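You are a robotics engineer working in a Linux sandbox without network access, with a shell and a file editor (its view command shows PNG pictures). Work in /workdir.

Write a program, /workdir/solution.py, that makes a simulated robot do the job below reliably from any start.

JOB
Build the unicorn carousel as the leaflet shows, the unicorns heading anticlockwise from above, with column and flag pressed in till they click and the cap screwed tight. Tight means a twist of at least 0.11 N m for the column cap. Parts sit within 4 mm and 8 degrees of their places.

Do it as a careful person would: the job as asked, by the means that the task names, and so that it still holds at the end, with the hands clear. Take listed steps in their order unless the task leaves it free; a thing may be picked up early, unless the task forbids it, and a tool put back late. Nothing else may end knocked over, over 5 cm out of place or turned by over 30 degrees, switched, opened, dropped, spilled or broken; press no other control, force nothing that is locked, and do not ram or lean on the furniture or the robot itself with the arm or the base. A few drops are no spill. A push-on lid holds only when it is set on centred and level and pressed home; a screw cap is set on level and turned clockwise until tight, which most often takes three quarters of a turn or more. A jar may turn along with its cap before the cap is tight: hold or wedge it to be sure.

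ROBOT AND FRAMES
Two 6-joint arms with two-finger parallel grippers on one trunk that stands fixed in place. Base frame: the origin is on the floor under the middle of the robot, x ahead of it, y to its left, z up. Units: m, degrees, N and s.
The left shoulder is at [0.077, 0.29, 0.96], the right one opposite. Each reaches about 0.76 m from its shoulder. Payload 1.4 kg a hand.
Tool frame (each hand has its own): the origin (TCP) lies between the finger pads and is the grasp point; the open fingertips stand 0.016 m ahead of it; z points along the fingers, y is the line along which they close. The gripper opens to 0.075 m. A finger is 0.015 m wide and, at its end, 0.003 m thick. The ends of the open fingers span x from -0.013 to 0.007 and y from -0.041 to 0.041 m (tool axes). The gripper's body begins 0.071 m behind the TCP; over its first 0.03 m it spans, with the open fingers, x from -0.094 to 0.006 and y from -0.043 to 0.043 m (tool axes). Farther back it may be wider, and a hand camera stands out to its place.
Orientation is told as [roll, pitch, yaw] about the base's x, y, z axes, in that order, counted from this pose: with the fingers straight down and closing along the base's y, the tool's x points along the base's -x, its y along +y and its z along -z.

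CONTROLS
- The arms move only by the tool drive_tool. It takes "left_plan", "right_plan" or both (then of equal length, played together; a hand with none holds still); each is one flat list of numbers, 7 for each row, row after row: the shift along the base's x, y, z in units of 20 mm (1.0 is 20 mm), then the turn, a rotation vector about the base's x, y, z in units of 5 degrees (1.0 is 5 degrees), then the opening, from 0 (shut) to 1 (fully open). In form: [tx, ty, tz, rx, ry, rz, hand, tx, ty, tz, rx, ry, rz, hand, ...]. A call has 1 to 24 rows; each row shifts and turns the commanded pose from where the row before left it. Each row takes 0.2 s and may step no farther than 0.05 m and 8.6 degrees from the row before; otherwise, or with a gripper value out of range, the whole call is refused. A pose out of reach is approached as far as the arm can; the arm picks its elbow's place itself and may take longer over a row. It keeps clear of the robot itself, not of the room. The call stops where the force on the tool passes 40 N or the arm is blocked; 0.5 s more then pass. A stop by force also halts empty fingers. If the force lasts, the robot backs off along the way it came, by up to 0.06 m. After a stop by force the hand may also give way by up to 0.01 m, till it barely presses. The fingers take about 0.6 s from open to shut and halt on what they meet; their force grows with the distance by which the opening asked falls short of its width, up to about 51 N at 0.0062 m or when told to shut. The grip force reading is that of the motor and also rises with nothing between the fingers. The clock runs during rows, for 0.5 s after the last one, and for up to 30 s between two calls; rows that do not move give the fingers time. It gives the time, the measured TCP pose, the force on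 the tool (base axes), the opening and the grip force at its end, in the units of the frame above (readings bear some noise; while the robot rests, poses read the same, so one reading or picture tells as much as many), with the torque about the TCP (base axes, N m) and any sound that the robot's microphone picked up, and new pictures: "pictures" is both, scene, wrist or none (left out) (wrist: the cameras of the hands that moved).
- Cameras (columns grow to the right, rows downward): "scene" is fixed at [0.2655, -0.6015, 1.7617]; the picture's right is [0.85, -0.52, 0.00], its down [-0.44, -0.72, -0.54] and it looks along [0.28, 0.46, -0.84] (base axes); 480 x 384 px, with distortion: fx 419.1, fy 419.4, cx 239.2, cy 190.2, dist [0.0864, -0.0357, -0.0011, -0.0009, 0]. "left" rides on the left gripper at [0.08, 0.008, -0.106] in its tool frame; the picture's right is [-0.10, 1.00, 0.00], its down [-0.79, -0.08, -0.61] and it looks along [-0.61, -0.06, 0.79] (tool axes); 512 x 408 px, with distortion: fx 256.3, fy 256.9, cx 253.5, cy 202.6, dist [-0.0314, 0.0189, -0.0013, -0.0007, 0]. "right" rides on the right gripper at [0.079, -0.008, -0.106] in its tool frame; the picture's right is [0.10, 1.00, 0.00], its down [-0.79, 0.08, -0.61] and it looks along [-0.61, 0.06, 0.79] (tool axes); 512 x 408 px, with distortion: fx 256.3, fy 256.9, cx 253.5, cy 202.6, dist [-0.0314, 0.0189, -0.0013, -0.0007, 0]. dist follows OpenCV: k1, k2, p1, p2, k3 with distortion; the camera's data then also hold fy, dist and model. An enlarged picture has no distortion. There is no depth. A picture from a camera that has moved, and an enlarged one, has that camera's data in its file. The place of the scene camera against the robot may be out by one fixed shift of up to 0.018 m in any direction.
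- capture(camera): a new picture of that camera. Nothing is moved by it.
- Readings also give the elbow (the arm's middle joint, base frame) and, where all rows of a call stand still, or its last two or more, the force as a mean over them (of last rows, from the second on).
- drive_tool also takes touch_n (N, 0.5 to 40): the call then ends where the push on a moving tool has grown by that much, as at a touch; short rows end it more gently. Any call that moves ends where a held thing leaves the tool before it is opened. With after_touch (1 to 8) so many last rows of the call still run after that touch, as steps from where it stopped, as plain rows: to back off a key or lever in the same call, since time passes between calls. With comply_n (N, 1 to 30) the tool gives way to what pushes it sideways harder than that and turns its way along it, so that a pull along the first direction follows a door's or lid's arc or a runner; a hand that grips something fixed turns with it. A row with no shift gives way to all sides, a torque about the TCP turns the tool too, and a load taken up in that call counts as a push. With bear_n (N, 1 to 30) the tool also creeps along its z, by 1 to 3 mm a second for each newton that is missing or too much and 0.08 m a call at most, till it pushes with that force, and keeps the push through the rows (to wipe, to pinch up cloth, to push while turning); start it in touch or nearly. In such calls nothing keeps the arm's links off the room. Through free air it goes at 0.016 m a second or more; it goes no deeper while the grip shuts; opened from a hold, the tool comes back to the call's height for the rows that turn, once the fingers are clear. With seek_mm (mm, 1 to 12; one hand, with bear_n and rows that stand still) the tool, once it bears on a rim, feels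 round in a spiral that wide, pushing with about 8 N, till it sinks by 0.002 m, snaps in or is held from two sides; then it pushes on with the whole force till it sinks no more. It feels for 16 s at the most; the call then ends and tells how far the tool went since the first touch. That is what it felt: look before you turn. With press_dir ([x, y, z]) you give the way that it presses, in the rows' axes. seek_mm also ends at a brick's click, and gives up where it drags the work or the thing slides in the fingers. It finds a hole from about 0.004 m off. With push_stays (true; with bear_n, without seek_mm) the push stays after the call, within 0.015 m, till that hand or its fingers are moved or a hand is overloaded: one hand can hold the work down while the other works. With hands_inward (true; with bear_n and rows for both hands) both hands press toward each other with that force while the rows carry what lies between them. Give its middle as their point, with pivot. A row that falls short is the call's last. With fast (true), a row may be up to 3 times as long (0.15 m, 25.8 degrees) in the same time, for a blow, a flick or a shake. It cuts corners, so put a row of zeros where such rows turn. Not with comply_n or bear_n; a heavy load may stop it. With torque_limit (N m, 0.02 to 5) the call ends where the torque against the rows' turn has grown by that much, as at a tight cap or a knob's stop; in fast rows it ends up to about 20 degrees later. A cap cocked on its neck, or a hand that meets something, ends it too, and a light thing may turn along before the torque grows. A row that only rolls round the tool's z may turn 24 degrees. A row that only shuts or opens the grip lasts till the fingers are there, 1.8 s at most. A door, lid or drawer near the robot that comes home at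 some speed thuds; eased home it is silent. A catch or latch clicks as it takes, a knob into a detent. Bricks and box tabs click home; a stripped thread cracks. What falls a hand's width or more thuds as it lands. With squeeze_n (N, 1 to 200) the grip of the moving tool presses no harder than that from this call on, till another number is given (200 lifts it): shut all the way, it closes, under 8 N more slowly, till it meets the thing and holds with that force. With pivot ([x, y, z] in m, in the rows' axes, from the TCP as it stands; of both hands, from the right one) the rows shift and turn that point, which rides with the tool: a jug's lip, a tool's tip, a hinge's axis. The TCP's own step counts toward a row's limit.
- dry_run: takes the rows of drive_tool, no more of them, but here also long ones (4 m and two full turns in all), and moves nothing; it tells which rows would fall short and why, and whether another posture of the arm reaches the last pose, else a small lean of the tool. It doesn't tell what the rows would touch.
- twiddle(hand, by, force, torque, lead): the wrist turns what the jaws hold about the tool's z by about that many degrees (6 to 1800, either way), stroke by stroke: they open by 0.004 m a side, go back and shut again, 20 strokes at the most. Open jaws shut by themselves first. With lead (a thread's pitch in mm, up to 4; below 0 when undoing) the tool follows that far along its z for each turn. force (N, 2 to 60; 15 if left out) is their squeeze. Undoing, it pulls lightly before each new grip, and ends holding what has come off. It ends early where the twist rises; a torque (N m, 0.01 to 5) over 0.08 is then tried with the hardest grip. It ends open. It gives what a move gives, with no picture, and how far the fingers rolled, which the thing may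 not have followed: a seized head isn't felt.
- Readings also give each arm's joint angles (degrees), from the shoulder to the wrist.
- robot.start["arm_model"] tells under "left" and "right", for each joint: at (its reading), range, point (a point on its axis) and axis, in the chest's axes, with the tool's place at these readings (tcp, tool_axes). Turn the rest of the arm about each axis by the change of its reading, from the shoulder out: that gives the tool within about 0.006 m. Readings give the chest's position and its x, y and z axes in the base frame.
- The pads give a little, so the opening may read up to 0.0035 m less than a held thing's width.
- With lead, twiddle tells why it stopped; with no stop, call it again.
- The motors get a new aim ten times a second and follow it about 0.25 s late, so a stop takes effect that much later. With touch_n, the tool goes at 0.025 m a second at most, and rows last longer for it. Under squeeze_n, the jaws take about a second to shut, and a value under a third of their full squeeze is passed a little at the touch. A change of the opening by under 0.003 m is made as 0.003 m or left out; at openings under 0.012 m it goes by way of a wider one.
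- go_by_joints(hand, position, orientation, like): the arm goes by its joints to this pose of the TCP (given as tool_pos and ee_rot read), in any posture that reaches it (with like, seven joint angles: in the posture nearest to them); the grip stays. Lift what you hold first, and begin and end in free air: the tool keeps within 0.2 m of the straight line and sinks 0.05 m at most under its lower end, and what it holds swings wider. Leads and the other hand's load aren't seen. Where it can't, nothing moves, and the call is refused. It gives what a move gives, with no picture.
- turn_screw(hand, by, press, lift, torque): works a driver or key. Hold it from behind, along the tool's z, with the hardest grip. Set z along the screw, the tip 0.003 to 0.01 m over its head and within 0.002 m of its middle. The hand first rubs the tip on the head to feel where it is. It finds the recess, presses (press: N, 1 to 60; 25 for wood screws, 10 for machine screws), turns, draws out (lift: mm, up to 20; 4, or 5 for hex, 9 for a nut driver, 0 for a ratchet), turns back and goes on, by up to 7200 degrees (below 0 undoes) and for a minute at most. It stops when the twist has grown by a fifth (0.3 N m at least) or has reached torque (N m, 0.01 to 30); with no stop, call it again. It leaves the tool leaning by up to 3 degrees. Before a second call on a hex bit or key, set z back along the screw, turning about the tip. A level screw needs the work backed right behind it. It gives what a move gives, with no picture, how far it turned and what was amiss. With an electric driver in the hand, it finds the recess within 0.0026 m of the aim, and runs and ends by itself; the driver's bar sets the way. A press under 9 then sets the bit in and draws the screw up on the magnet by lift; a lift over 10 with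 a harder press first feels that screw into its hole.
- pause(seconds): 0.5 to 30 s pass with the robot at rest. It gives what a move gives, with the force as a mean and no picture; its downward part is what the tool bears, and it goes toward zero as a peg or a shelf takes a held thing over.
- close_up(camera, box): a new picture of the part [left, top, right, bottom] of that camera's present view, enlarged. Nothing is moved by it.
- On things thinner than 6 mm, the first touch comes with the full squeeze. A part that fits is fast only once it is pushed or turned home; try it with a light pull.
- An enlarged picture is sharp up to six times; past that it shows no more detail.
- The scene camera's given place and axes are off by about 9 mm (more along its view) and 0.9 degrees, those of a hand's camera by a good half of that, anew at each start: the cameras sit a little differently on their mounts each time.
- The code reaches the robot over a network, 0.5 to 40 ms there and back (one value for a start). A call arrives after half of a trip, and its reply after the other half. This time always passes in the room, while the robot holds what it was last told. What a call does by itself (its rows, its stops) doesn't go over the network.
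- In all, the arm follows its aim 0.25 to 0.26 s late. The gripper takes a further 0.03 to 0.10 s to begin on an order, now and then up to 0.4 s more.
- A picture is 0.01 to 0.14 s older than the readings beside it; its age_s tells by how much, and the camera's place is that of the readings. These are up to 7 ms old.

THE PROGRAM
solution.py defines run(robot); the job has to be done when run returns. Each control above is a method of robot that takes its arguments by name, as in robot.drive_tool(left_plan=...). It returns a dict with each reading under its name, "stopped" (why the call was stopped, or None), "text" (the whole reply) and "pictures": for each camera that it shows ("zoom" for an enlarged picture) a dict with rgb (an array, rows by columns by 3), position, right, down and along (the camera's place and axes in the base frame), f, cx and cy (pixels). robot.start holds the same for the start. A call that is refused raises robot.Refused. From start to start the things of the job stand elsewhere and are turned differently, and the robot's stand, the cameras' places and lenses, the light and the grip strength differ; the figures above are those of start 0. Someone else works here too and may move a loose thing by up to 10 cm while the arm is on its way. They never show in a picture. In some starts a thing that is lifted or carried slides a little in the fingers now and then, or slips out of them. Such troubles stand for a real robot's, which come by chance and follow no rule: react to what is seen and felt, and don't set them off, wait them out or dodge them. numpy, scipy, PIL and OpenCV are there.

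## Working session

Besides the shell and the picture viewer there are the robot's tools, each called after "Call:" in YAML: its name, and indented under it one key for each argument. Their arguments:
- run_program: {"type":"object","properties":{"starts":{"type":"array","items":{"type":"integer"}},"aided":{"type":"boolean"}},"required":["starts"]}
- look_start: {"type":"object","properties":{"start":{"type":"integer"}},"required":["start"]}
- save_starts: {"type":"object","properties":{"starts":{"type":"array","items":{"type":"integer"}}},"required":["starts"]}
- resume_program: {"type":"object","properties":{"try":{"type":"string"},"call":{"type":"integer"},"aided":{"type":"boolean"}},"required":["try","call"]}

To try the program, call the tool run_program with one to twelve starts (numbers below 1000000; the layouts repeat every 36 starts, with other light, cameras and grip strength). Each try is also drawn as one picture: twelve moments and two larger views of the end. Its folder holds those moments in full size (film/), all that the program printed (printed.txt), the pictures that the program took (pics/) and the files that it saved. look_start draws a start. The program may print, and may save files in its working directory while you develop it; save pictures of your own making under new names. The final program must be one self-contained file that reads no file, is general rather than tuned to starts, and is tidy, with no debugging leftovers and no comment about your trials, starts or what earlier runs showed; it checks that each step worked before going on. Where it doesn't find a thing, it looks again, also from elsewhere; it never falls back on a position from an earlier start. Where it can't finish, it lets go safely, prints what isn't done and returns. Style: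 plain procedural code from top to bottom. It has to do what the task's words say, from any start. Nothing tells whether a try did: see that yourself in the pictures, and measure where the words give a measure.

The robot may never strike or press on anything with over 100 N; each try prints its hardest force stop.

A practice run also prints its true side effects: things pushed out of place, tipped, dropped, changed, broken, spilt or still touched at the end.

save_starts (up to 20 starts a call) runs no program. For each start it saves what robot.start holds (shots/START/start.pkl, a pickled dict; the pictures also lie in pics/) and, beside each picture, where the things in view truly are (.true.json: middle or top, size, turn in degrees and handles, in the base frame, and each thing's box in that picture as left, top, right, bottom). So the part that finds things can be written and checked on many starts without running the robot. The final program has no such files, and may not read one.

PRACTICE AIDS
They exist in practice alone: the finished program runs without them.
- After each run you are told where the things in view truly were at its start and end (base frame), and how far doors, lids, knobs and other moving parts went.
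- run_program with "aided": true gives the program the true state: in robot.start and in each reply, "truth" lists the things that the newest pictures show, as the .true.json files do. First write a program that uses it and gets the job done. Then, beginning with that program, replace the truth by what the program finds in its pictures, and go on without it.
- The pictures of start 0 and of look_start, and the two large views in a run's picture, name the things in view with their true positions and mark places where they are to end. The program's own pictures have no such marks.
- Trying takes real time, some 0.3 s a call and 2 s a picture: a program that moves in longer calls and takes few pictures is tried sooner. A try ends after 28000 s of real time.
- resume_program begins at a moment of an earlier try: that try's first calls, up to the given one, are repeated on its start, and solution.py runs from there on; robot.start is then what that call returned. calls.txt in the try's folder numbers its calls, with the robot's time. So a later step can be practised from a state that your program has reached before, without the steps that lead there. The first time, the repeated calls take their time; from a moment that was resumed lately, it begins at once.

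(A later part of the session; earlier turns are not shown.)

```bash
cd /workdir && cat src/10_poses.py src/20_arm.py src/30_motion.py src/40_shapes.py src/45_parts.py
```

```text
"""Build the unicorn carousel with two soft arms and their hand cameras.

The arms are first calibrated on the carousel's base. Every part is found by its colour and then
located by fitting its outline. Grasps and paths are sampled and checked against a model of the
table. While one hand brings a part to its place the other one watches, so that each fit is
aimed from two views. Poses are 4 x 4 matrices in the base frame; the tables of shapes are in mm.
"""
import itertools
import re
from collections import namedtuple

import cv2
import numpy as np
from numpy.linalg import inv, norm
from scipy.optimize import least_squares
from scipy.spatial.transform import Rotation

MM = 0.001
DEG = np.pi / 180
TABLE = 0.74
UP = np.array([0.0, 0.0, 1.0])
X, Y, Z = 0, 1, 2
RANDOM = np.random.default_rng(0)
WORLD = {"robot": None, "arms": [], "things": [], "built": [], "clicked": False,
         "middle": np.array([0.48, 0.0])}


class Trouble(Exception):
    """A step did not work out; it may be tried again."""


class Stopped(Trouble):
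    """The robot ended a move early."""


# ---------------------------------------------------------------------------------------- poses

def shift(x=0.0, y=0.0, z=0.0):
    """Translations; like the other pose functions it takes arrays, too."""
    offset = np.stack(np.broadcast_arrays(x, y, z), -1)
    pose = np.tile(np.eye(4), offset.shape[:-1] + (1, 1))
    pose[..., :3, 3] = offset
    return pose


def turn(axis, angle):
    pose = shift(np.zeros_like(angle))
    i, j = (axis + 1) % 3, (axis + 2) % 3
    pose[..., i, i] = pose[..., j, j] = np.cos(angle)
    pose[..., j, i] = np.sin(angle)
    pose[..., i, j] = -np.sin(angle)
    return pose


def twist(vector):
    """The pose for a translation and a rotation vector."""
    pose = shift(*vector[:3])
    pose[:3, :3] = Rotation.from_rotvec(vector[3:]).as_matrix()
    return pose


def difference(pose, origin):
    """Translation and rotation vector from origin to pose, in the base frame's axes."""
    spin = pose[..., :3, :3] @ np.swapaxes(origin[..., :3, :3], -1, -2)
    return np.concatenate([pose[..., :3, 3] - origin[..., :3, 3],
                           Rotation.from_matrix(spin).as_rotvec()], -1)


def nudged(pose, step):
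    """The pose moved by a step as difference() tells it."""
    moved = twist(step) @ pose
    moved[:3, 3] = pose[:3, 3] + step[:3]
    return moved


def carry(pose, points):
    return np.asarray(points) @ np.swapaxes(pose[..., :3, :3], -1, -2) + (
        pose[..., :3, 3] if np.ndim(points) == 1 else pose[..., None, :3, 3])


def unit(vectors):
    return vectors / (norm(vectors, axis=-1, keepdims=True) + 1e-12)


def standing(point, axis=UP, front=(1.0, 0.01, 0.02)):
    """The pose at point with its z along axis and its x as near to front as can be."""
    axis = unit(np.asarray(axis, float))
    side = unit(np.cross(axis, front))
    pose = shift(*point)
    pose[:3, :3] = np.c_[np.cross(side, axis), side, axis]
    return pose


def bearing(vector):
    return np.arctan2(vector[..., 1], vector[..., 0])


def wrapped(angle, period=2 * np.pi):
    return (angle + period / 2) % period - period / 2


def lean(pose, axis=UP):
    return np.arccos(np.clip(pose[..., :3, 2] @ axis, -1, 1))


def hand_pose(heading, tilt):
    """Fingers down, then tipped forward along the heading; the camera is on the near side."""
    return turn(Z, heading) @ turn(Y, np.pi - tilt)
# ------------------------------------------------------------------------------------ arm model

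JOINT_AXES = (Z, Y, Y, Y, X, Z)
JOINT_STEPS = [shift(*step) for step in [
    (0, 0, 0), (0.02, 0, 0), (0, 0, 0.264), (-0.06, 0, 0.245), (0, 0, 0.074), (0, 0, 0)]]
TOOL_STEP = np.array([0.044, 0.0, 0.1663])
LOWEST = np.array([-143, -80, 26, -83, -83, -113]) * DEG
HIGHEST = np.array([143, 112, 165, 83, 83, 113]) * DEG
RESERVE = 4.6 * DEG                                                 # left beyond these ranges
LINK_MASSES = [(1, 1.4, (0, 0, 0.13)), (2, 1.0, (-0.05, 0, 0.12)), (3, 0.45, (0, 0, 0.05)),
               (4, 0.35, (0, 0, 0.02)), (5, 0.65, (0, 0, 0.07))]
STIFFNESS = np.array([80, 80, 80, 20, 10, 10])                      # N m per radian
FRICTION = np.array([0.35, 1.1, 0.7, 0.75, 0.5, 0.55]) * DEG        # lag behind the command
SCATTER = np.array([0.1, 0.18, 0.16, 0.15, 0.16, 0.15]) * DEG       # of where a joint stops
SAG = np.array([0, 0.05, 0, 0.35, 0.9, 0]) * DEG                    # per N m, unseen by the motors
PLAY = np.array([0.16, 0.05, 0.03, 0.04, 0.08, 0.07]) * DEG
JAW = 0.075


def link_frames(root, joints):
    """The frames of the six links and of the tool."""
    frames = [root]
    for i, axis in enumerate(JOINT_AXES):
        frames.append(frames[-1] @ JOINT_STEPS[i] @ turn(axis, joints[..., i]))
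    return np.stack(frames[1:] + [frames[-1] @ shift(*TOOL_STEP)], -3)


def tool_pose(root, joints):
    return link_frames(root, joints)[..., 6, :, :]


def solve_joints(root, tool):
    """Joint angles for tool poses; NaN where they are out of reach."""
    wrist = inv(root) @ tool @ shift(*-TOOL_STEP)
    swing = bearing(wrist[..., :3, 3])
    flat = turn(Z, -swing) @ wrist
    pitch = wrapped(np.arctan2(flat[..., 0, 2], flat[..., 2, 2]) - np.pi / 2) + np.pi / 2
    out = flat[..., 0, 3] - 0.02 - 0.074 * np.sin(pitch)
    high = flat[..., 2, 3] - 0.074 * np.cos(pitch)
    upper, fore = 0.264, np.hypot(0.06, 0.245)
    cosine = (out ** 2 + high ** 2 - upper ** 2 - fore ** 2) / (2 * upper * fore)
    bend = np.arccos(np.where(abs(cosine) <= 1, cosine, np.nan))
    shoulder = np.arctan2(out, high) - np.arctan2(fore * np.sin(bend), upper + fore * cosine)
    elbow = bend + np.arctan2(0.06, 0.245)
    return np.stack([swing, shoulder, elbow, pitch - shoulder - elbow,
                     np.arcsin(np.clip(-flat[..., 1, 2], -1, 1)),
                     np.arctan2(flat[..., 1, 0], flat[..., 1, 1])], -1)


def leeway(joints):
    """How far the joints are from the ends of their ranges; negative if out of reach."""
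    return np.nan_to_num(np.minimum(joints - LOWEST, HIGHEST - joints), nan=-1).min(-1)


def jacobian(frames, point):
    """How a point that rides on the tool shifts and turns with each joint."""
    axes = np.stack([frames[..., i, :3, axis] for i, axis in enumerate(JOINT_AXES)], -2)
    shifts = np.cross(axes, point[..., None, :] - frames[..., :6, :3, 3])
    return np.swapaxes(np.concatenate([shifts, axes], -1), -1, -2)


def weight_torques(joints):
    frames = link_frames(np.eye(4), joints)
    return sum(-9.81 * mass * jacobian(frames, carry(frames[..., link, :, :], centre))[..., 2, :]
               * (np.arange(6) <= link) for link, mass, centre in LINK_MASSES)


def bent(arm, joints):
    """By how much the links stand off from what the motors read."""
    return arm["offset"] + arm["sag"] * weight_torques(joints)


def posture(arm):
    return arm["read"] + bent(arm, arm["read"]) - arm["play"] * arm["slack"]


def tool_now(arm):
    return tool_pose(arm["root"], posture(arm))


def other(arm):
    return next(one for one in WORLD["arms"] if one is not arm)


def read_tool(reply, side):
    pose = shift(*reply[side + "_tool_pos"])
    pose[:3, :3] = Rotation.from_euler("xyz", reply[side + "_ee_rot"], degrees=True).as_matrix()
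    return pose @ turn(Y, np.pi)


def read_joints(arm, reply):
    """The motors' angles, refined by the tool pose, which is told with more digits."""
    told, flip = np.array(reply[arm["side"] + "_joint angles"]), -arm["sign"]
    joints = np.array([flip * told[0], told[1], told[3], told[4],
                       flip * (told[5] - 90), flip * told[6]]) * DEG
    frames = link_frames(arm["stand"], joints)
    scale = np.repeat([0.1 * MM, 0.1 * DEG, 0.1 * DEG, 0.1 * DEG], 3)
    matrix = np.r_[jacobian(frames, frames[6, :3, 3]), np.eye(6)] / scale[:, None]
    error = np.r_[difference(read_tool(reply, arm["side"]), frames[6]), np.zeros(6)] / scale
    return joints + np.linalg.lstsq(matrix, error, rcond=None)[0]


def new_arm(side, sign, start):
    picture = start["pictures"][side]
    camera = standing(picture["position"], picture["along"], picture["right"])
    mount = inv(read_tool(start, side)) @ camera
    stand = shift(0.06, 0.3 * sign, 0.96)
    arm = {"side": side, "sign": sign, "stand": stand, "root": stand, "mount": mount,
           "given mount": mount, "offset": np.zeros(6), "sag": SAG, "play": PLAY,
           "slack": np.zeros(6), "lag": np.array([-FRICTION, FRICTION]), "opening": JAW,
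           "width": JAW, "held": None, "grip": np.eye(4), "grey": np.full(3, 125, np.float32),
           "lens": {key: picture[key] for key in ("f", "cx", "cy")},
           "size": np.array(picture["rgb"].shape[1::-1])}
    arm["read"] = read_joints(arm, start)
    arm["command"] = arm["read"].copy()
    return arm
# --------------------------------------------------------------------------------------- motion

def take_readings(reply):
    for arm in WORLD["arms"]:
        joints = read_joints(arm, reply)
        arm["slack"] = np.clip(arm["slack"] + (joints - arm["read"]) / arm["play"], -1, 1)
        arm["read"] = joints
        arm["width"] = reply[arm["side"] + "_grip_width"]
        arm["wrench"] = np.r_[reply[arm["side"] + "_force"], reply[arm["side"] + "_moment"]]
        if arm["held"]:
            arm["held"].update(pose=tool_now(arm) @ arm["grip"], squash=squash_in(arm))
    for sound in re.findall(r"\b(snap|pop)\b", reply.get("text", "")):
        WORLD["clicked"] = sound == "snap"
    WORLD["reply"] = reply  #D


def squash_in(arm):
    """How the jaws press a thin-walled part out of shape, in its own frame."""
    thing = arm["held"]
    narrow = (arm["width"] / MM + 0.8) / HOLDS[thing["kind"]][0] if thing["kind"] in THIN else 1
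    narrow = np.clip(narrow, 0.7, 1)
    frame = standing(thing["shape"]["middle"], arm["grip"][1, :3], UP + 0.01)
    return frame @ np.diag([narrow ** -0.28, narrow ** -0.28, narrow, 1]) @ inv(frame)


def drive(arm, commands, **options):
    """Send joint commands, a row or more for each, and give the wrist time to come to rest."""
    if np.isnan(commands).any():
        raise Trouble(f"a place is out of the {arm['side']} arm's reach")
    joints = [arm["command"]]
    for command in np.clip([*commands, commands[-1], commands[-1]], LOWEST - RESERVE, HIGHEST + RESERVE):
        step = difference(*tool_pose(arm["stand"], np.array([command, joints[-1]])))
        count = int(max(norm(step[:3]) / 0.04, norm(step[3:]) / (7 * DEG),
                        abs(command - joints[-1]).max() / (9 * DEG))) + 1
        joints.extend(np.linspace(joints[-1], command, count + 1)[1:])
    poses = tool_pose(arm["stand"], np.array(joints))
    steps = difference(poses[1:], poses[:-1]) / np.repeat([0.02, 5 * DEG], 3)
    rows = np.c_[steps, np.full(len(steps), arm["opening"] / JAW)]
    for first in range(0, len(rows), 24):
        plan = rows[first:first + 24]
        reply = WORLD["robot"].drive_tool(**{arm["side"] + "_plan": plan.ravel().tolist()},
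                                          **options)
        arm["command"] = joints[first + len(plan)]
        take_readings(reply)
        trace(arm, plan, reply)  #D
        if reply["stopped"]:
            for one in WORLD["arms"]:
                one["command"] = one["read"].copy()
            raise Stopped(f"the {arm['side']} arm was stopped")
        if "out of reach" in reply["text"]:
            command_anew(arm, reply)
            raise Trouble(f"the {arm['side']} arm fell short")


def command_anew(arm, reply):
    """Make the commanded pose, which is not known after a row that fell short, the measured one."""
    arm["command"] = arm["read"].copy()
    try:
        take_readings(WORLD["robot"].go_by_joints(
            hand=arm["side"], position=reply[arm["side"] + "_tool_pos"],
            orientation=reply[arm["side"] + "_ee_rot"], like=reply[arm["side"] + "_joint angles"]))
    except WORLD["robot"].Refused:
        say("go_by_joints refused")  #D
        pass


def lag_for(arm, way):
    """How far the command has to lead joints that move this way (+1 or -1), or rest (0)."""
    return arm["lag"].mean(0) + way * (arm["lag"][1] - arm["lag"][0]) / 2


def give_for(arm, joints, point, force, torque=(0, 0, 0)):
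    """How far the command has to lead the joints to put a force on a point of the tool."""
    frames = link_frames(arm["root"], joints)
    torques = np.r_[force, torque] @ jacobian(frames, carry(frames[..., 6, :, :], point))
    return torques * (1 / STIFFNESS + arm["sag"])


def load_for(arm, joints):
    weight = WEIGHTS.get(arm["held"]["kind"], 0) if arm["held"] else 0
    return give_for(arm, joints, np.zeros(3), weight * UP) if weight else 0


def command_for(arm, joints, way):
    return joints - bent(arm, joints) + arm["play"] * way + lag_for(arm, way) + load_for(arm, joints)


def learn_lag(arm, way):
    """Update the lags of the joints that have just come to rest after moving this way."""
    lag = arm["command"] - arm["read"] - load_for(arm, posture(arm))
    error = np.clip(lag - lag_for(arm, way), -DEG, DEG) * abs(way)
    _DBG.setdefault("lags", []).append((arm["side"], arm["read"], way, lag, bool(arm["held"])))  #D
    arm["lag"] += error * np.array([0.35 - 0.15 * way, 0.35 + 0.15 * way])


def ways_along(path):
    """Which way each joint has last moved, at each of a path's postures after the first."""
    anchor, ways = path[0], [np.zeros(6)]
    for joints in path[1:]:
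        moving = abs(joints - anchor) > 0.2 * DEG
        ways.append(np.where(moving, np.sign(joints - anchor), ways[-1]))
        anchor = np.where(moving, joints, anchor)
    return ways[1:]


def follow(arm, path, pace=0.035, learn=True):
    """Move through the postures of a path, gently at both ends; pace is the longest row."""
    path = np.vstack([posture(arm), path])
    if np.isnan(path).any():
        raise Trouble(f"a way is out of the {arm['side']} arm's reach")
    hops = difference(*[tool_pose(arm["root"], ends) for ends in (path[1:], path[:-1])])
    lengths = np.maximum(norm(hops[:, :3], axis=1), 0.3 * abs(np.diff(path, axis=0)).max(1))
    marks = np.r_[0, np.cumsum(lengths + 1e-9)]
    count = int(marks[-1] / pace) + 3
    speed = np.minimum(np.minimum(np.arange(count) + 0.8, np.arange(count)[::-1] + 0.4), 2)
    where = np.cumsum(speed) / speed.sum() * marks[-1]
    rows = np.stack([np.interp(where, marks, column) for column in path.T], 1)
    ways = ways_along([path[0], *rows])
    drive(arm, [command_for(arm, row, way) for row, way in zip(rows, ways)])
    if learn:
        learn_lag(arm, ways[-1] * (ways[-1] * (path[-1] - rows[len(rows) // 2]) > 0.7 * DEG))


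def line(arm, start, end):
    """The postures along a straight line between two tool poses."""
    step = difference(end, start)
    count = int(max(norm(step[:3]) / 0.01, norm(step[3:]) / (4 * DEG))) + 2
    poses = np.array([nudged(start, step * part) for part in np.linspace(0, 1, count)])
    joints = solve_joints(arm["root"], poses)
    if leeway(joints).min() < -3.5 * DEG:
< truncated lines 355-390 >
...ons, key=lambda option: option[0])
        short = abs(change) < 0.6 * DEG
        rising = short & (abs(effect[2]) > 0.1)
        way = np.where(rising, -np.sign(effect[2]), np.sign(change)) * chosen
        end = command_for(arm, joints + change, way)
        start = np.where(short, command_for(arm, joints + change - way * 0.7 * DEG, -way),
                         command_for(arm, joints, way))
        start = np.where(chosen, start, end)
        drive(arm, [start] * (1 + short[chosen > 0].any())
              + [start + (end - start) * part for part in (0.45, 0.75, 0.92, 1)])
        if _DBG.get("settle"): say("    e", md(inv(gauge) @ error), "want", dg(change), "miss", dg(posture(arm) - joints - change), "lag", dg(arm["command"] - arm["read"]))  #D
        arm["slack"] = np.where(chosen, way, arm["slack"])
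        learn_lag(arm, way)


def set_jaws(arm, opening, **options):
    arm["opening"] = float(np.clip(opening, 0, JAW))
    drive(arm, [arm["command"]], **options)
# --------------------------------------------------------------------------------------- shapes

def lathe(profile, at=(0, 0), hides=True):
    """A turned surface. Rows are r, z and, with a 0, that no edge shows there; up the outside."""
    rows = np.array([(*row, 1)[:3] for row in profile], float)
    points, centres = rows[:, :2] * MM, np.tile(np.array(at) * MM, (len(rows), 1))
    normals = unit(np.diff(points, axis=0)[:, ::-1] * [1, -1])
    outward = unit(np.r_[normals[:1], normals[1:] + normals[:-1], normals[-1:]])
    return {"faces": list(np.c_[centres[1:], points[:-1], points[1:]]) if hides else [],
            "rims": list(np.c_[centres, points, outward][(rows[:, 2] > 0) & (rows[:, 0] > 0)])}


def prism(corners, half, pose=np.eye(4), parts=("lines", "blocks")):
    """A plate with its corners (x, z) anticlockwise; it has edges and, if convex, hides things."""
    flat = np.array(corners, float)
    front, back = [carry(pose, np.insert(flat, 1, y, axis=1) * MM) for y in (-half, half)]
    ahead = np.roll(front, -1, axis=0)
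    across = unit(back[0] - front[0])
    normals = np.r_[unit(np.cross(across, ahead - front)), [-across, across]]
    levels = np.sum(normals * np.r_[front, front[:1], back[:1]], axis=1)
    lines = np.r_[np.c_[front, ahead], np.c_[back, np.roll(back, -1, axis=0)], np.c_[front, back]]
    made = {"lines": list(lines), "blocks": [np.c_[normals, levels]]}
    return {part: made[part] for part in parts}


def rod(radius, low, high, at=(0, 0)):
    """A cylinder to keep clear of: middle, half sizes of its core, and radius."""
    return {"solids": [np.array([*at, (low + high) / 2, 0, 0, (high - low) / 2, radius]) * MM]}


def box(low, high):
    """A box to keep clear of."""
    low, high = np.array(low), np.array(high)
    return {"solids": [np.r_[(low + high) / 2, (high - low) / 2, 0] * MM]}


def plank(low, high):
    """A box that also has an outline."""
    corners = [(low[0], low[2]), (high[0], low[2]), (high[0], high[2]), (low[0], high[2])]
    middle = shift(y=(low[1] + high[1]) / 2 * MM)
    return {**prism(corners, (high[1] - low[1]) / 2, middle), **box(low, high)}


def circle(radius, height, count=12):
    angles = np.arange(count) * 2 * np.pi / count
    return np.c_[radius * np.cos(angles), radius * np.sin(angles), np.full(count, height)]


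def square(half, height):
    points = circle(1, 0, 32)
    return points * half / abs(points).max(1, keepdims=True) + [0, 0, height]


def lattice(*axes):
    return np.array(list(itertools.product(*axes)), float)


def balls(start, end, radius):
    """A row of spheres that stands for something that is moved."""
    count = int(np.ceil(norm(np.subtract(end, start)) / (1.4 * radius))) + 1
    return {"balls": list(np.c_[np.linspace(start, end, count), np.full(count, radius)] * MM)}


def hoop(span, height, radius):
    centres = circle(span, height, int(5 * span / radius) + 1)
    return {"balls": list(np.insert(centres, 3, radius, axis=1) * MM)}


def painted(colour, *points):
    """Points that show this colour from wherever they are seen."""
    return {"paint": [(colour, np.vstack(points) * MM)]}


def corners_of(solid):
    """Points that span a box or a cylinder."""
    if solid[6]:
        return solid[:3] + np.r_[circle(solid[6], -solid[5], 16), circle(solid[6], solid[5], 16)]
    return solid[:3] + solid[3:6] * lattice(*[(-1, 1)] * 3)


def joined(*pieces, **more):
    shape = {key: [row for piece in pieces for row in piece.get(key, [])]
             for key in ("faces", "rims", "lines", "blocks", "solids", "balls", "paint")}
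    shape["balls"] = np.reshape(shape["balls"], (-1, 4))
    if shape["solids"]:
        corners = np.vstack([corners_of(solid) for solid in shape["solids"]])
        middle = (corners.min(0) + corners.max(0)) / 2
        shape.update(corners=corners, middle=middle, radius=norm(corners - middle, axis=1).max(),
                     height=corners[:, 2].max())
    return {**shape, **more}


def new_thing(kind, pose):
    thing = {"kind": kind, "shape": SHAPES[kind], "pose": pose, "lean": np.eye(4),
             "squash": np.eye(4),
             "placed": False, "sure": False}
    WORLD["things"].append(thing)
    return thing


def middle_of(thing):
    return carry(thing["pose"], thing["shape"]["middle"])


def things_of(*kinds):
    return [thing for thing in WORLD["things"] if thing["kind"] in kinds]


def all_but(*things):
    return [thing for thing in WORLD["things"] if not any(thing is one for one in things)]
HOLES = [(56, 0), (0, 56), (-56, 0), (0, -56)]
RACK_HOLES = [(-61, y) for y in (-75, -25, 25, 75)]
UNICORN_PEGS = [(-95, y) for y in (-50, 0, 50, 100)]
BOARD = 8.5
COAT = np.r_[lattice((-16, -5, 6, 17), (-3, 3), (18, 29)), [(-23, 0, 4), (22, 0, 4), (27, 0, 42)]]
HAIR = [(-26, 0, 25), (-28, 0, 18), (9, 0, 44), (12, 0, 50)]
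SLAB = plank((-140, -135, 0), (140, 135, BOARD))


def straw_shape(length, colour):
    return joined(
        lathe([(3.3, 1), (4.4, 0), (5.9, 0), (5.9, length), (4.4, length), (3.3, length - 1),
               (3.3, 1, 0)]),
        rod(6, 0, length), balls((0, 0, 6), (0, 0, length - 6), 6.5),
        painted(colour, *[circle(4, z, 4) for z in np.linspace(2, length - 2, 4)]), rests=(0, 90))


def unicorn_shape(*paints):
    blocks = [[(-21, 13.5), (21, 13.5), (21, 32), (-21, 32)],
              [(-27, 0), (-22.3, 0), (-11, 16.5), (-22.9, 20)],
              [(20.1, 0), (25.4, 0), (20.3, 21), (10.7, 16)],
              [(10.3, 31), (22.4, 31), (22.3, 44), (20.5, 50.5), (12.6, 51.3)],
              [(18.5, 41.4), (30.1, 37.4), (32.6, 40.9), (20.7, 50.6)]]
    return joined(
        prism([(-27, 0), (-22.3, 0), (-13, 13.5), (12.2, 13.5), (20.1, 0), (25.4, 0), (20.3, 21),
               (22.4, 31), (22.3, 40.1), (30.1, 37.4), (32.6, 40.9), (20.7, 50.6), (12.6, 51.3),
               (10.3, 32), (-21, 32), (-21, 21), (-22.9, 20)], 5.85, parts=["lines"]),
        *[prism(corners, 5.85, parts=["blocks"]) for corners in blocks],
        prism([(6.4, 31.8), (9.5, 32), (16.1, 51.1), (13.5, 54.3), (7.1, 45.3)], 2.5),
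        prism([(-30.8, 14.2), (-26.9, 12.6), (-21.1, 23.1), (-21.1, 31.3), (-28, 28.5)], 2.8),
        lathe([(4, 32, 0), (3.2, 32)], hides=False),
        box((-31, -6, 0), (25, 6, 32)), box((6, -6, 32), (33, 6, 60)),
        balls((-25, 0, 23), (16, 0, 23), 8), balls((-22, 0, 6), (-22, 0, 6), 7),
        balls((21, 0, 6), (21, 0, 6), 7), balls((15, 0, 40), (25, 0, 48), 9),
        *paints, rests=(0, 90, -90))


SHAPES = {
    "base": joined(
        lathe([(0, 0), (62, 0), (62, 17.6), (58, 21.7), (3.9, 21.7), (3.9, 44.6), (2.7, 46),
               (0, 46)]),
        rod(62, 0, 22), rod(4, 22, 46), painted("purple", circle(58, 4), circle(55, 20)),
        rests=[0], level=True),
    "disc": joined(
        lathe([(4.2, 1.4), (5.6, 0), (24.7, 0), (24.7, 10), (5.6, 10), (4.2, 8.6), (4.2, 1.4, 0)]),
        rod(25, 0, 10), hoop(20, 5, 5.5), painted("white", circle(22, 10), circle(13, 10, 6)),
        surround=circle(40, 0), rests=[0]),
    "deck": joined(
        lathe([(4.3, 0, 0), (75, 0), (75, 15), (25.5, 15), (25.5, 31), (23.45, 31), (22.25, 29.8),
               (22.25, 15, 0), (4.3, 15), (4.3, 0, 0)]),
        *[lathe([(4, 15, 0), (3.1, 15)], hole, hides=False) for hole in HOLES],
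        rod(75, 0, 15), rod(25.5, 15, 31), hoop(67.5, 7.5, 8), hoop(40, 7.5, 8),
        painted("teal", circle(72, 3), circle(72, 13)), rests=[0]),
    "hole": joined(lathe([(4, 15, 0), (3.1, 15)], hides=False), rod(4, 3, 15)),
    "column": joined(
        lathe([(0, 0), (21, 0, 0), (22.1, 3.9), (22.1, 108.8), (17.7, 121, 0), (13.5, 128, 0),
               (16.7, 129.6), (12.9, 130, 0), (12.9, 159), (0, 159)]),
        rod(22.2, 0, 115), rod(18, 115, 131), rod(13.5, 131, 159),
        balls((0, 0, 22), (0, 0, 105), 23), hoop(17, 5, 5), balls((0, 0, 130), (0, 0, 146), 15),
        painted("pink", *[circle(19, z, 8) for z in (7, 40, 73, 106)]),
        rests=(0, 90), yaws=(0, 180)),
    "pole": joined(
        lathe([(0, 0), (2, 0), (3, 1, 0), (3, 123), (2, 124), (0, 124)]), rod(3, 0, 124),
        balls((0, 0, 3), (0, 0, 121), 3.5),
        *[painted(colour, lattice([0], [0], range(2, 124, 12))) for colour in ("brass", "gold")],
        rests=[90]),
    "short straw": straw_shape(19.4, "orange"),
    "long straw": straw_shape(40, "blue"),
    "purple unicorn": unicorn_shape(painted("purple", COAT)),
    "white unicorn": unicorn_shape(painted("pink", HAIR), painted("white", COAT)),
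    "fallen unicorn": unicorn_shape(),
    "canopy": joined(
        lathe([(80, 0), (80, 17.7), (23.5, 44), (16.3, 45.8), (16.3, 56), (13.8, 56), (13.8, 40, 0)]),
        rod(80, 0, 22), rod(68, 22, 28), rod(55, 28, 34), rod(42, 34, 40), rod(29, 40, 45),
        rod(16.3, 45, 56), hoop(72, 9, 9), hoop(45, 24, 9),
        painted("pink", circle(76, 15, 15), circle(50, 30, 9)), rests=(0, 180)),
    "cap": joined(
        lathe([(13.5, 0), (16.1, 0), (16.1, 12.1, 0), (15.3, 12.9), (5.95, 12.9), (5.95, 22.8),
               (3.9, 22.8), (2.57, 21.5), (2.57, 10, 0)]),
        rod(16.1, 0, 13), rod(6, 13, 23), hoop(10, 6.5, 6.5), balls((0, 0, 17), (0, 0, 17), 7),
        painted("red", circle(14, 2, 8), circle(14, 11, 8), circle(4, 21, 4)),
        rests=(0, 90, 150), yaws=(0, 180)),
    "crown": joined(
        lathe([(17, 1.2), (18.2, 0, 0), (19.55, 0), (19.55, 15, 0), (17, 15), (17, 1.2, 0)]),
        *[prism([(-6.7, 15), (6.7, 15), (0, 24.7)], 1, turn(Z, 45 * DEG * k) @ shift(y=18.3 * MM))
          for k in range(8)],
        rod(19.6, 0, 25), hoop(13, 7, 7), hoop(13, 18, 7),
        painted("brass", circle(18, 3), circle(18, 13)),
        rests=(0, 90, 180), yaws=(0, 11, 22, 34, 180)),
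    "flag": joined(
        lathe([(0, 0), (1.4, 0), (2.5, 1, 0), (2.5, 16, 0), (3.9, 16), (6, 18), (6, 28.2),
               (3.9, 30.1), (2.5, 30.1, 0), (2.5, 58), (0, 58)]),
        prism([(2, 38.1), (33.9, 47.2), (2, 56.1)], 0.7),
        rod(2.5, 0, 58), rod(6, 16, 30), box((2, -1, 38), (18, 1, 56)), box((18, -1, 43), (34, 1, 52)),
        balls((0, 0, 3), (0, 0, 55), 3), balls((0, 0, 23), (0, 0, 23), 7),
        balls((8, 0, 47), (29, 0, 47), 4),
        painted("blue", circle(4, 19, 4), circle(4, 27, 4),
                [(6, 0, 42), (6, 0, 52), (12, 0, 47), (19, 0, 47), (26, 0, 47)]),
        painted("wood", lattice([0], [0], (3, 8, 13, 34, 45, 55))), rests=(95, -95)),
    "board": joined(
        SLAB, painted("wood", square(128, BOARD)), surround=square(152, 0),
        rests=[0], yaws=(0, 90), level=True),
    "pole board": joined(
        SLAB, plank((-74, -90, BOARD), (-48, 90, 26.7)),
        *[rod(3, BOARD, 17, (-111, y)) for _, y in RACK_HOLES], level=True),
    "unicorn board": joined(
        SLAB, plank((-68, -113, BOARD), (-42, -87, 20)),
        *[rod(3, BOARD, 30, peg) for peg in UNICORN_PEGS],
        painted("purple", [(x + along, y, 34) for x, y in UNICORN_PEGS for along in (-15, 0, 15)]),
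        level=True),
    "leaflet": joined(
        plank((-210, -1, 0), (210, 1, 305)),
        painted("white", lattice(range(-200, 201, 50), [0], (8, 100, 190, 298))),
        surround=lattice(range(-200, 201, 50), [-15], [-10]), rests=[-30], level=True,
        area=((0.15, -0.2), (0.5, 0.2))),
    "stand": joined(box((-200, -500, 0), (175, 500, 905)), rod(45, 893, 975, (60, 300)),
                    rod(45, 893, 975, (60, -300))),
    "walls": joined(box((-800, -900, -700), (700, -710, 900)), box((-800, 850, -700), (700, 950, 900)),
                    box((240, -900, 420), (700, 900, 900))),
    "carousel": joined(rod(80, 0, 165), rod(22, 165, 225)),
    "unknown": joined(box((160, -900, 700), (1200, 900, 880)), box((680, -330, 700), (1200, 330, 1020))),
}

# How each part is held: its width, the stretch of its axis that the pads may take, the squeeze
# in N and, unless it is round, the directions from which the hand may come.
HOLDS = {"disc": (49.4, 0, 10, 20), "deck": (51, 16, 31, 40), "column": (44.2, 45, 105, 20),
         "pole": (6, 35, 122, 15), "short straw": (11.8, 0, 19.4, 10), "long straw": (11.8, 0, 40, 10),
         "purple unicorn": (11.7, 14, 32, 10, (0, 180)), "white unicorn": (11.7, 14, 32, 10, (0, 180)),
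         "fallen unicorn": (62, 12, 26, 10, (90, 270)), "canopy": (32.6, 46, 56, 1), "cap": (32.2, 0, 12, 6), "crown": (39.1, 0, 15, 4),
         "flag": (12, 18, 28, 30)}
WEIGHTS = {"deck": 2.0, "column": 0.7, "canopy": 0.6}
REVERSIBLE = ("disc", "pole", "short straw", "long straw")
CLICKING = ("column", "flag")
STRAWS, UNICORNS = ("short straw", "long straw"), ("purple unicorn", "white unicorn")
THIN = ("column", "canopy", "cap", "crown")

# How each part goes on its carrier: the heights in the carrier's frame at which it is seated, is
# let go, meets the carrier and is clear of it; the height of the place on the part that meets it;
# and the forces with which it is pushed home, one after another.
Fit = namedtuple("Fit", "seated released meets clear mouth forces")
FITS = {"disc": Fit(21.7, 21.7, 46, 46, 0, (1, 2, 3)),
        "deck": Fit(31.1, 31.1, 46, 46, 0, (2, 4, 6)),
        "column": Fit(18, 18, 33, 34, 0, (19, 21, 24, 27)),
        "pole": Fit(3, 3, 15, 15, 0, (0.8, 1.2)),
        "short straw": Fit(12, 80, 124, 124, 0, ()),
        "long straw": Fit(12, 80, 124, 124, 0, ()),
        "purple unicorn": Fit(17.9, 85.5, 110.5, 124, 13.5, ()),
        "white unicorn": Fit(38.5, 85.5, 110.5, 124, 13.5, ()),
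        "canopy": Fit(91.3, 119, 119, 159, 40, ()),
        "cap": Fit(155.5, 155.5, 159, 159, 0, (0, 0.5, 1)),
        "crown": Fit(135.2, 140, 162.9, 173, 0, (0.5, 1, 2)),
        "flag": Fit(13, 13, 22.8, 22.8, 0, (8, 12, 16, 20, 25))}

ANCHORS = ("base", "deck", "column", "canopy", "cap")
# By how many mm and degrees parts may stand off their seats.
LOOSENESS = {"deck": ((0.3, 0.3, 0.6), (1.2, 1.2, 3)), "pole": (0.4, (0.5, 0.5, 0.1)),
             "canopy": (0.5, 0.7), "cap": ((0.3, 0.3, 1.5), 0.5),
             "purple unicorn": (0.4, (2, 2, 5)), "white unicorn": (0.4, (2, 2, 5))}
```

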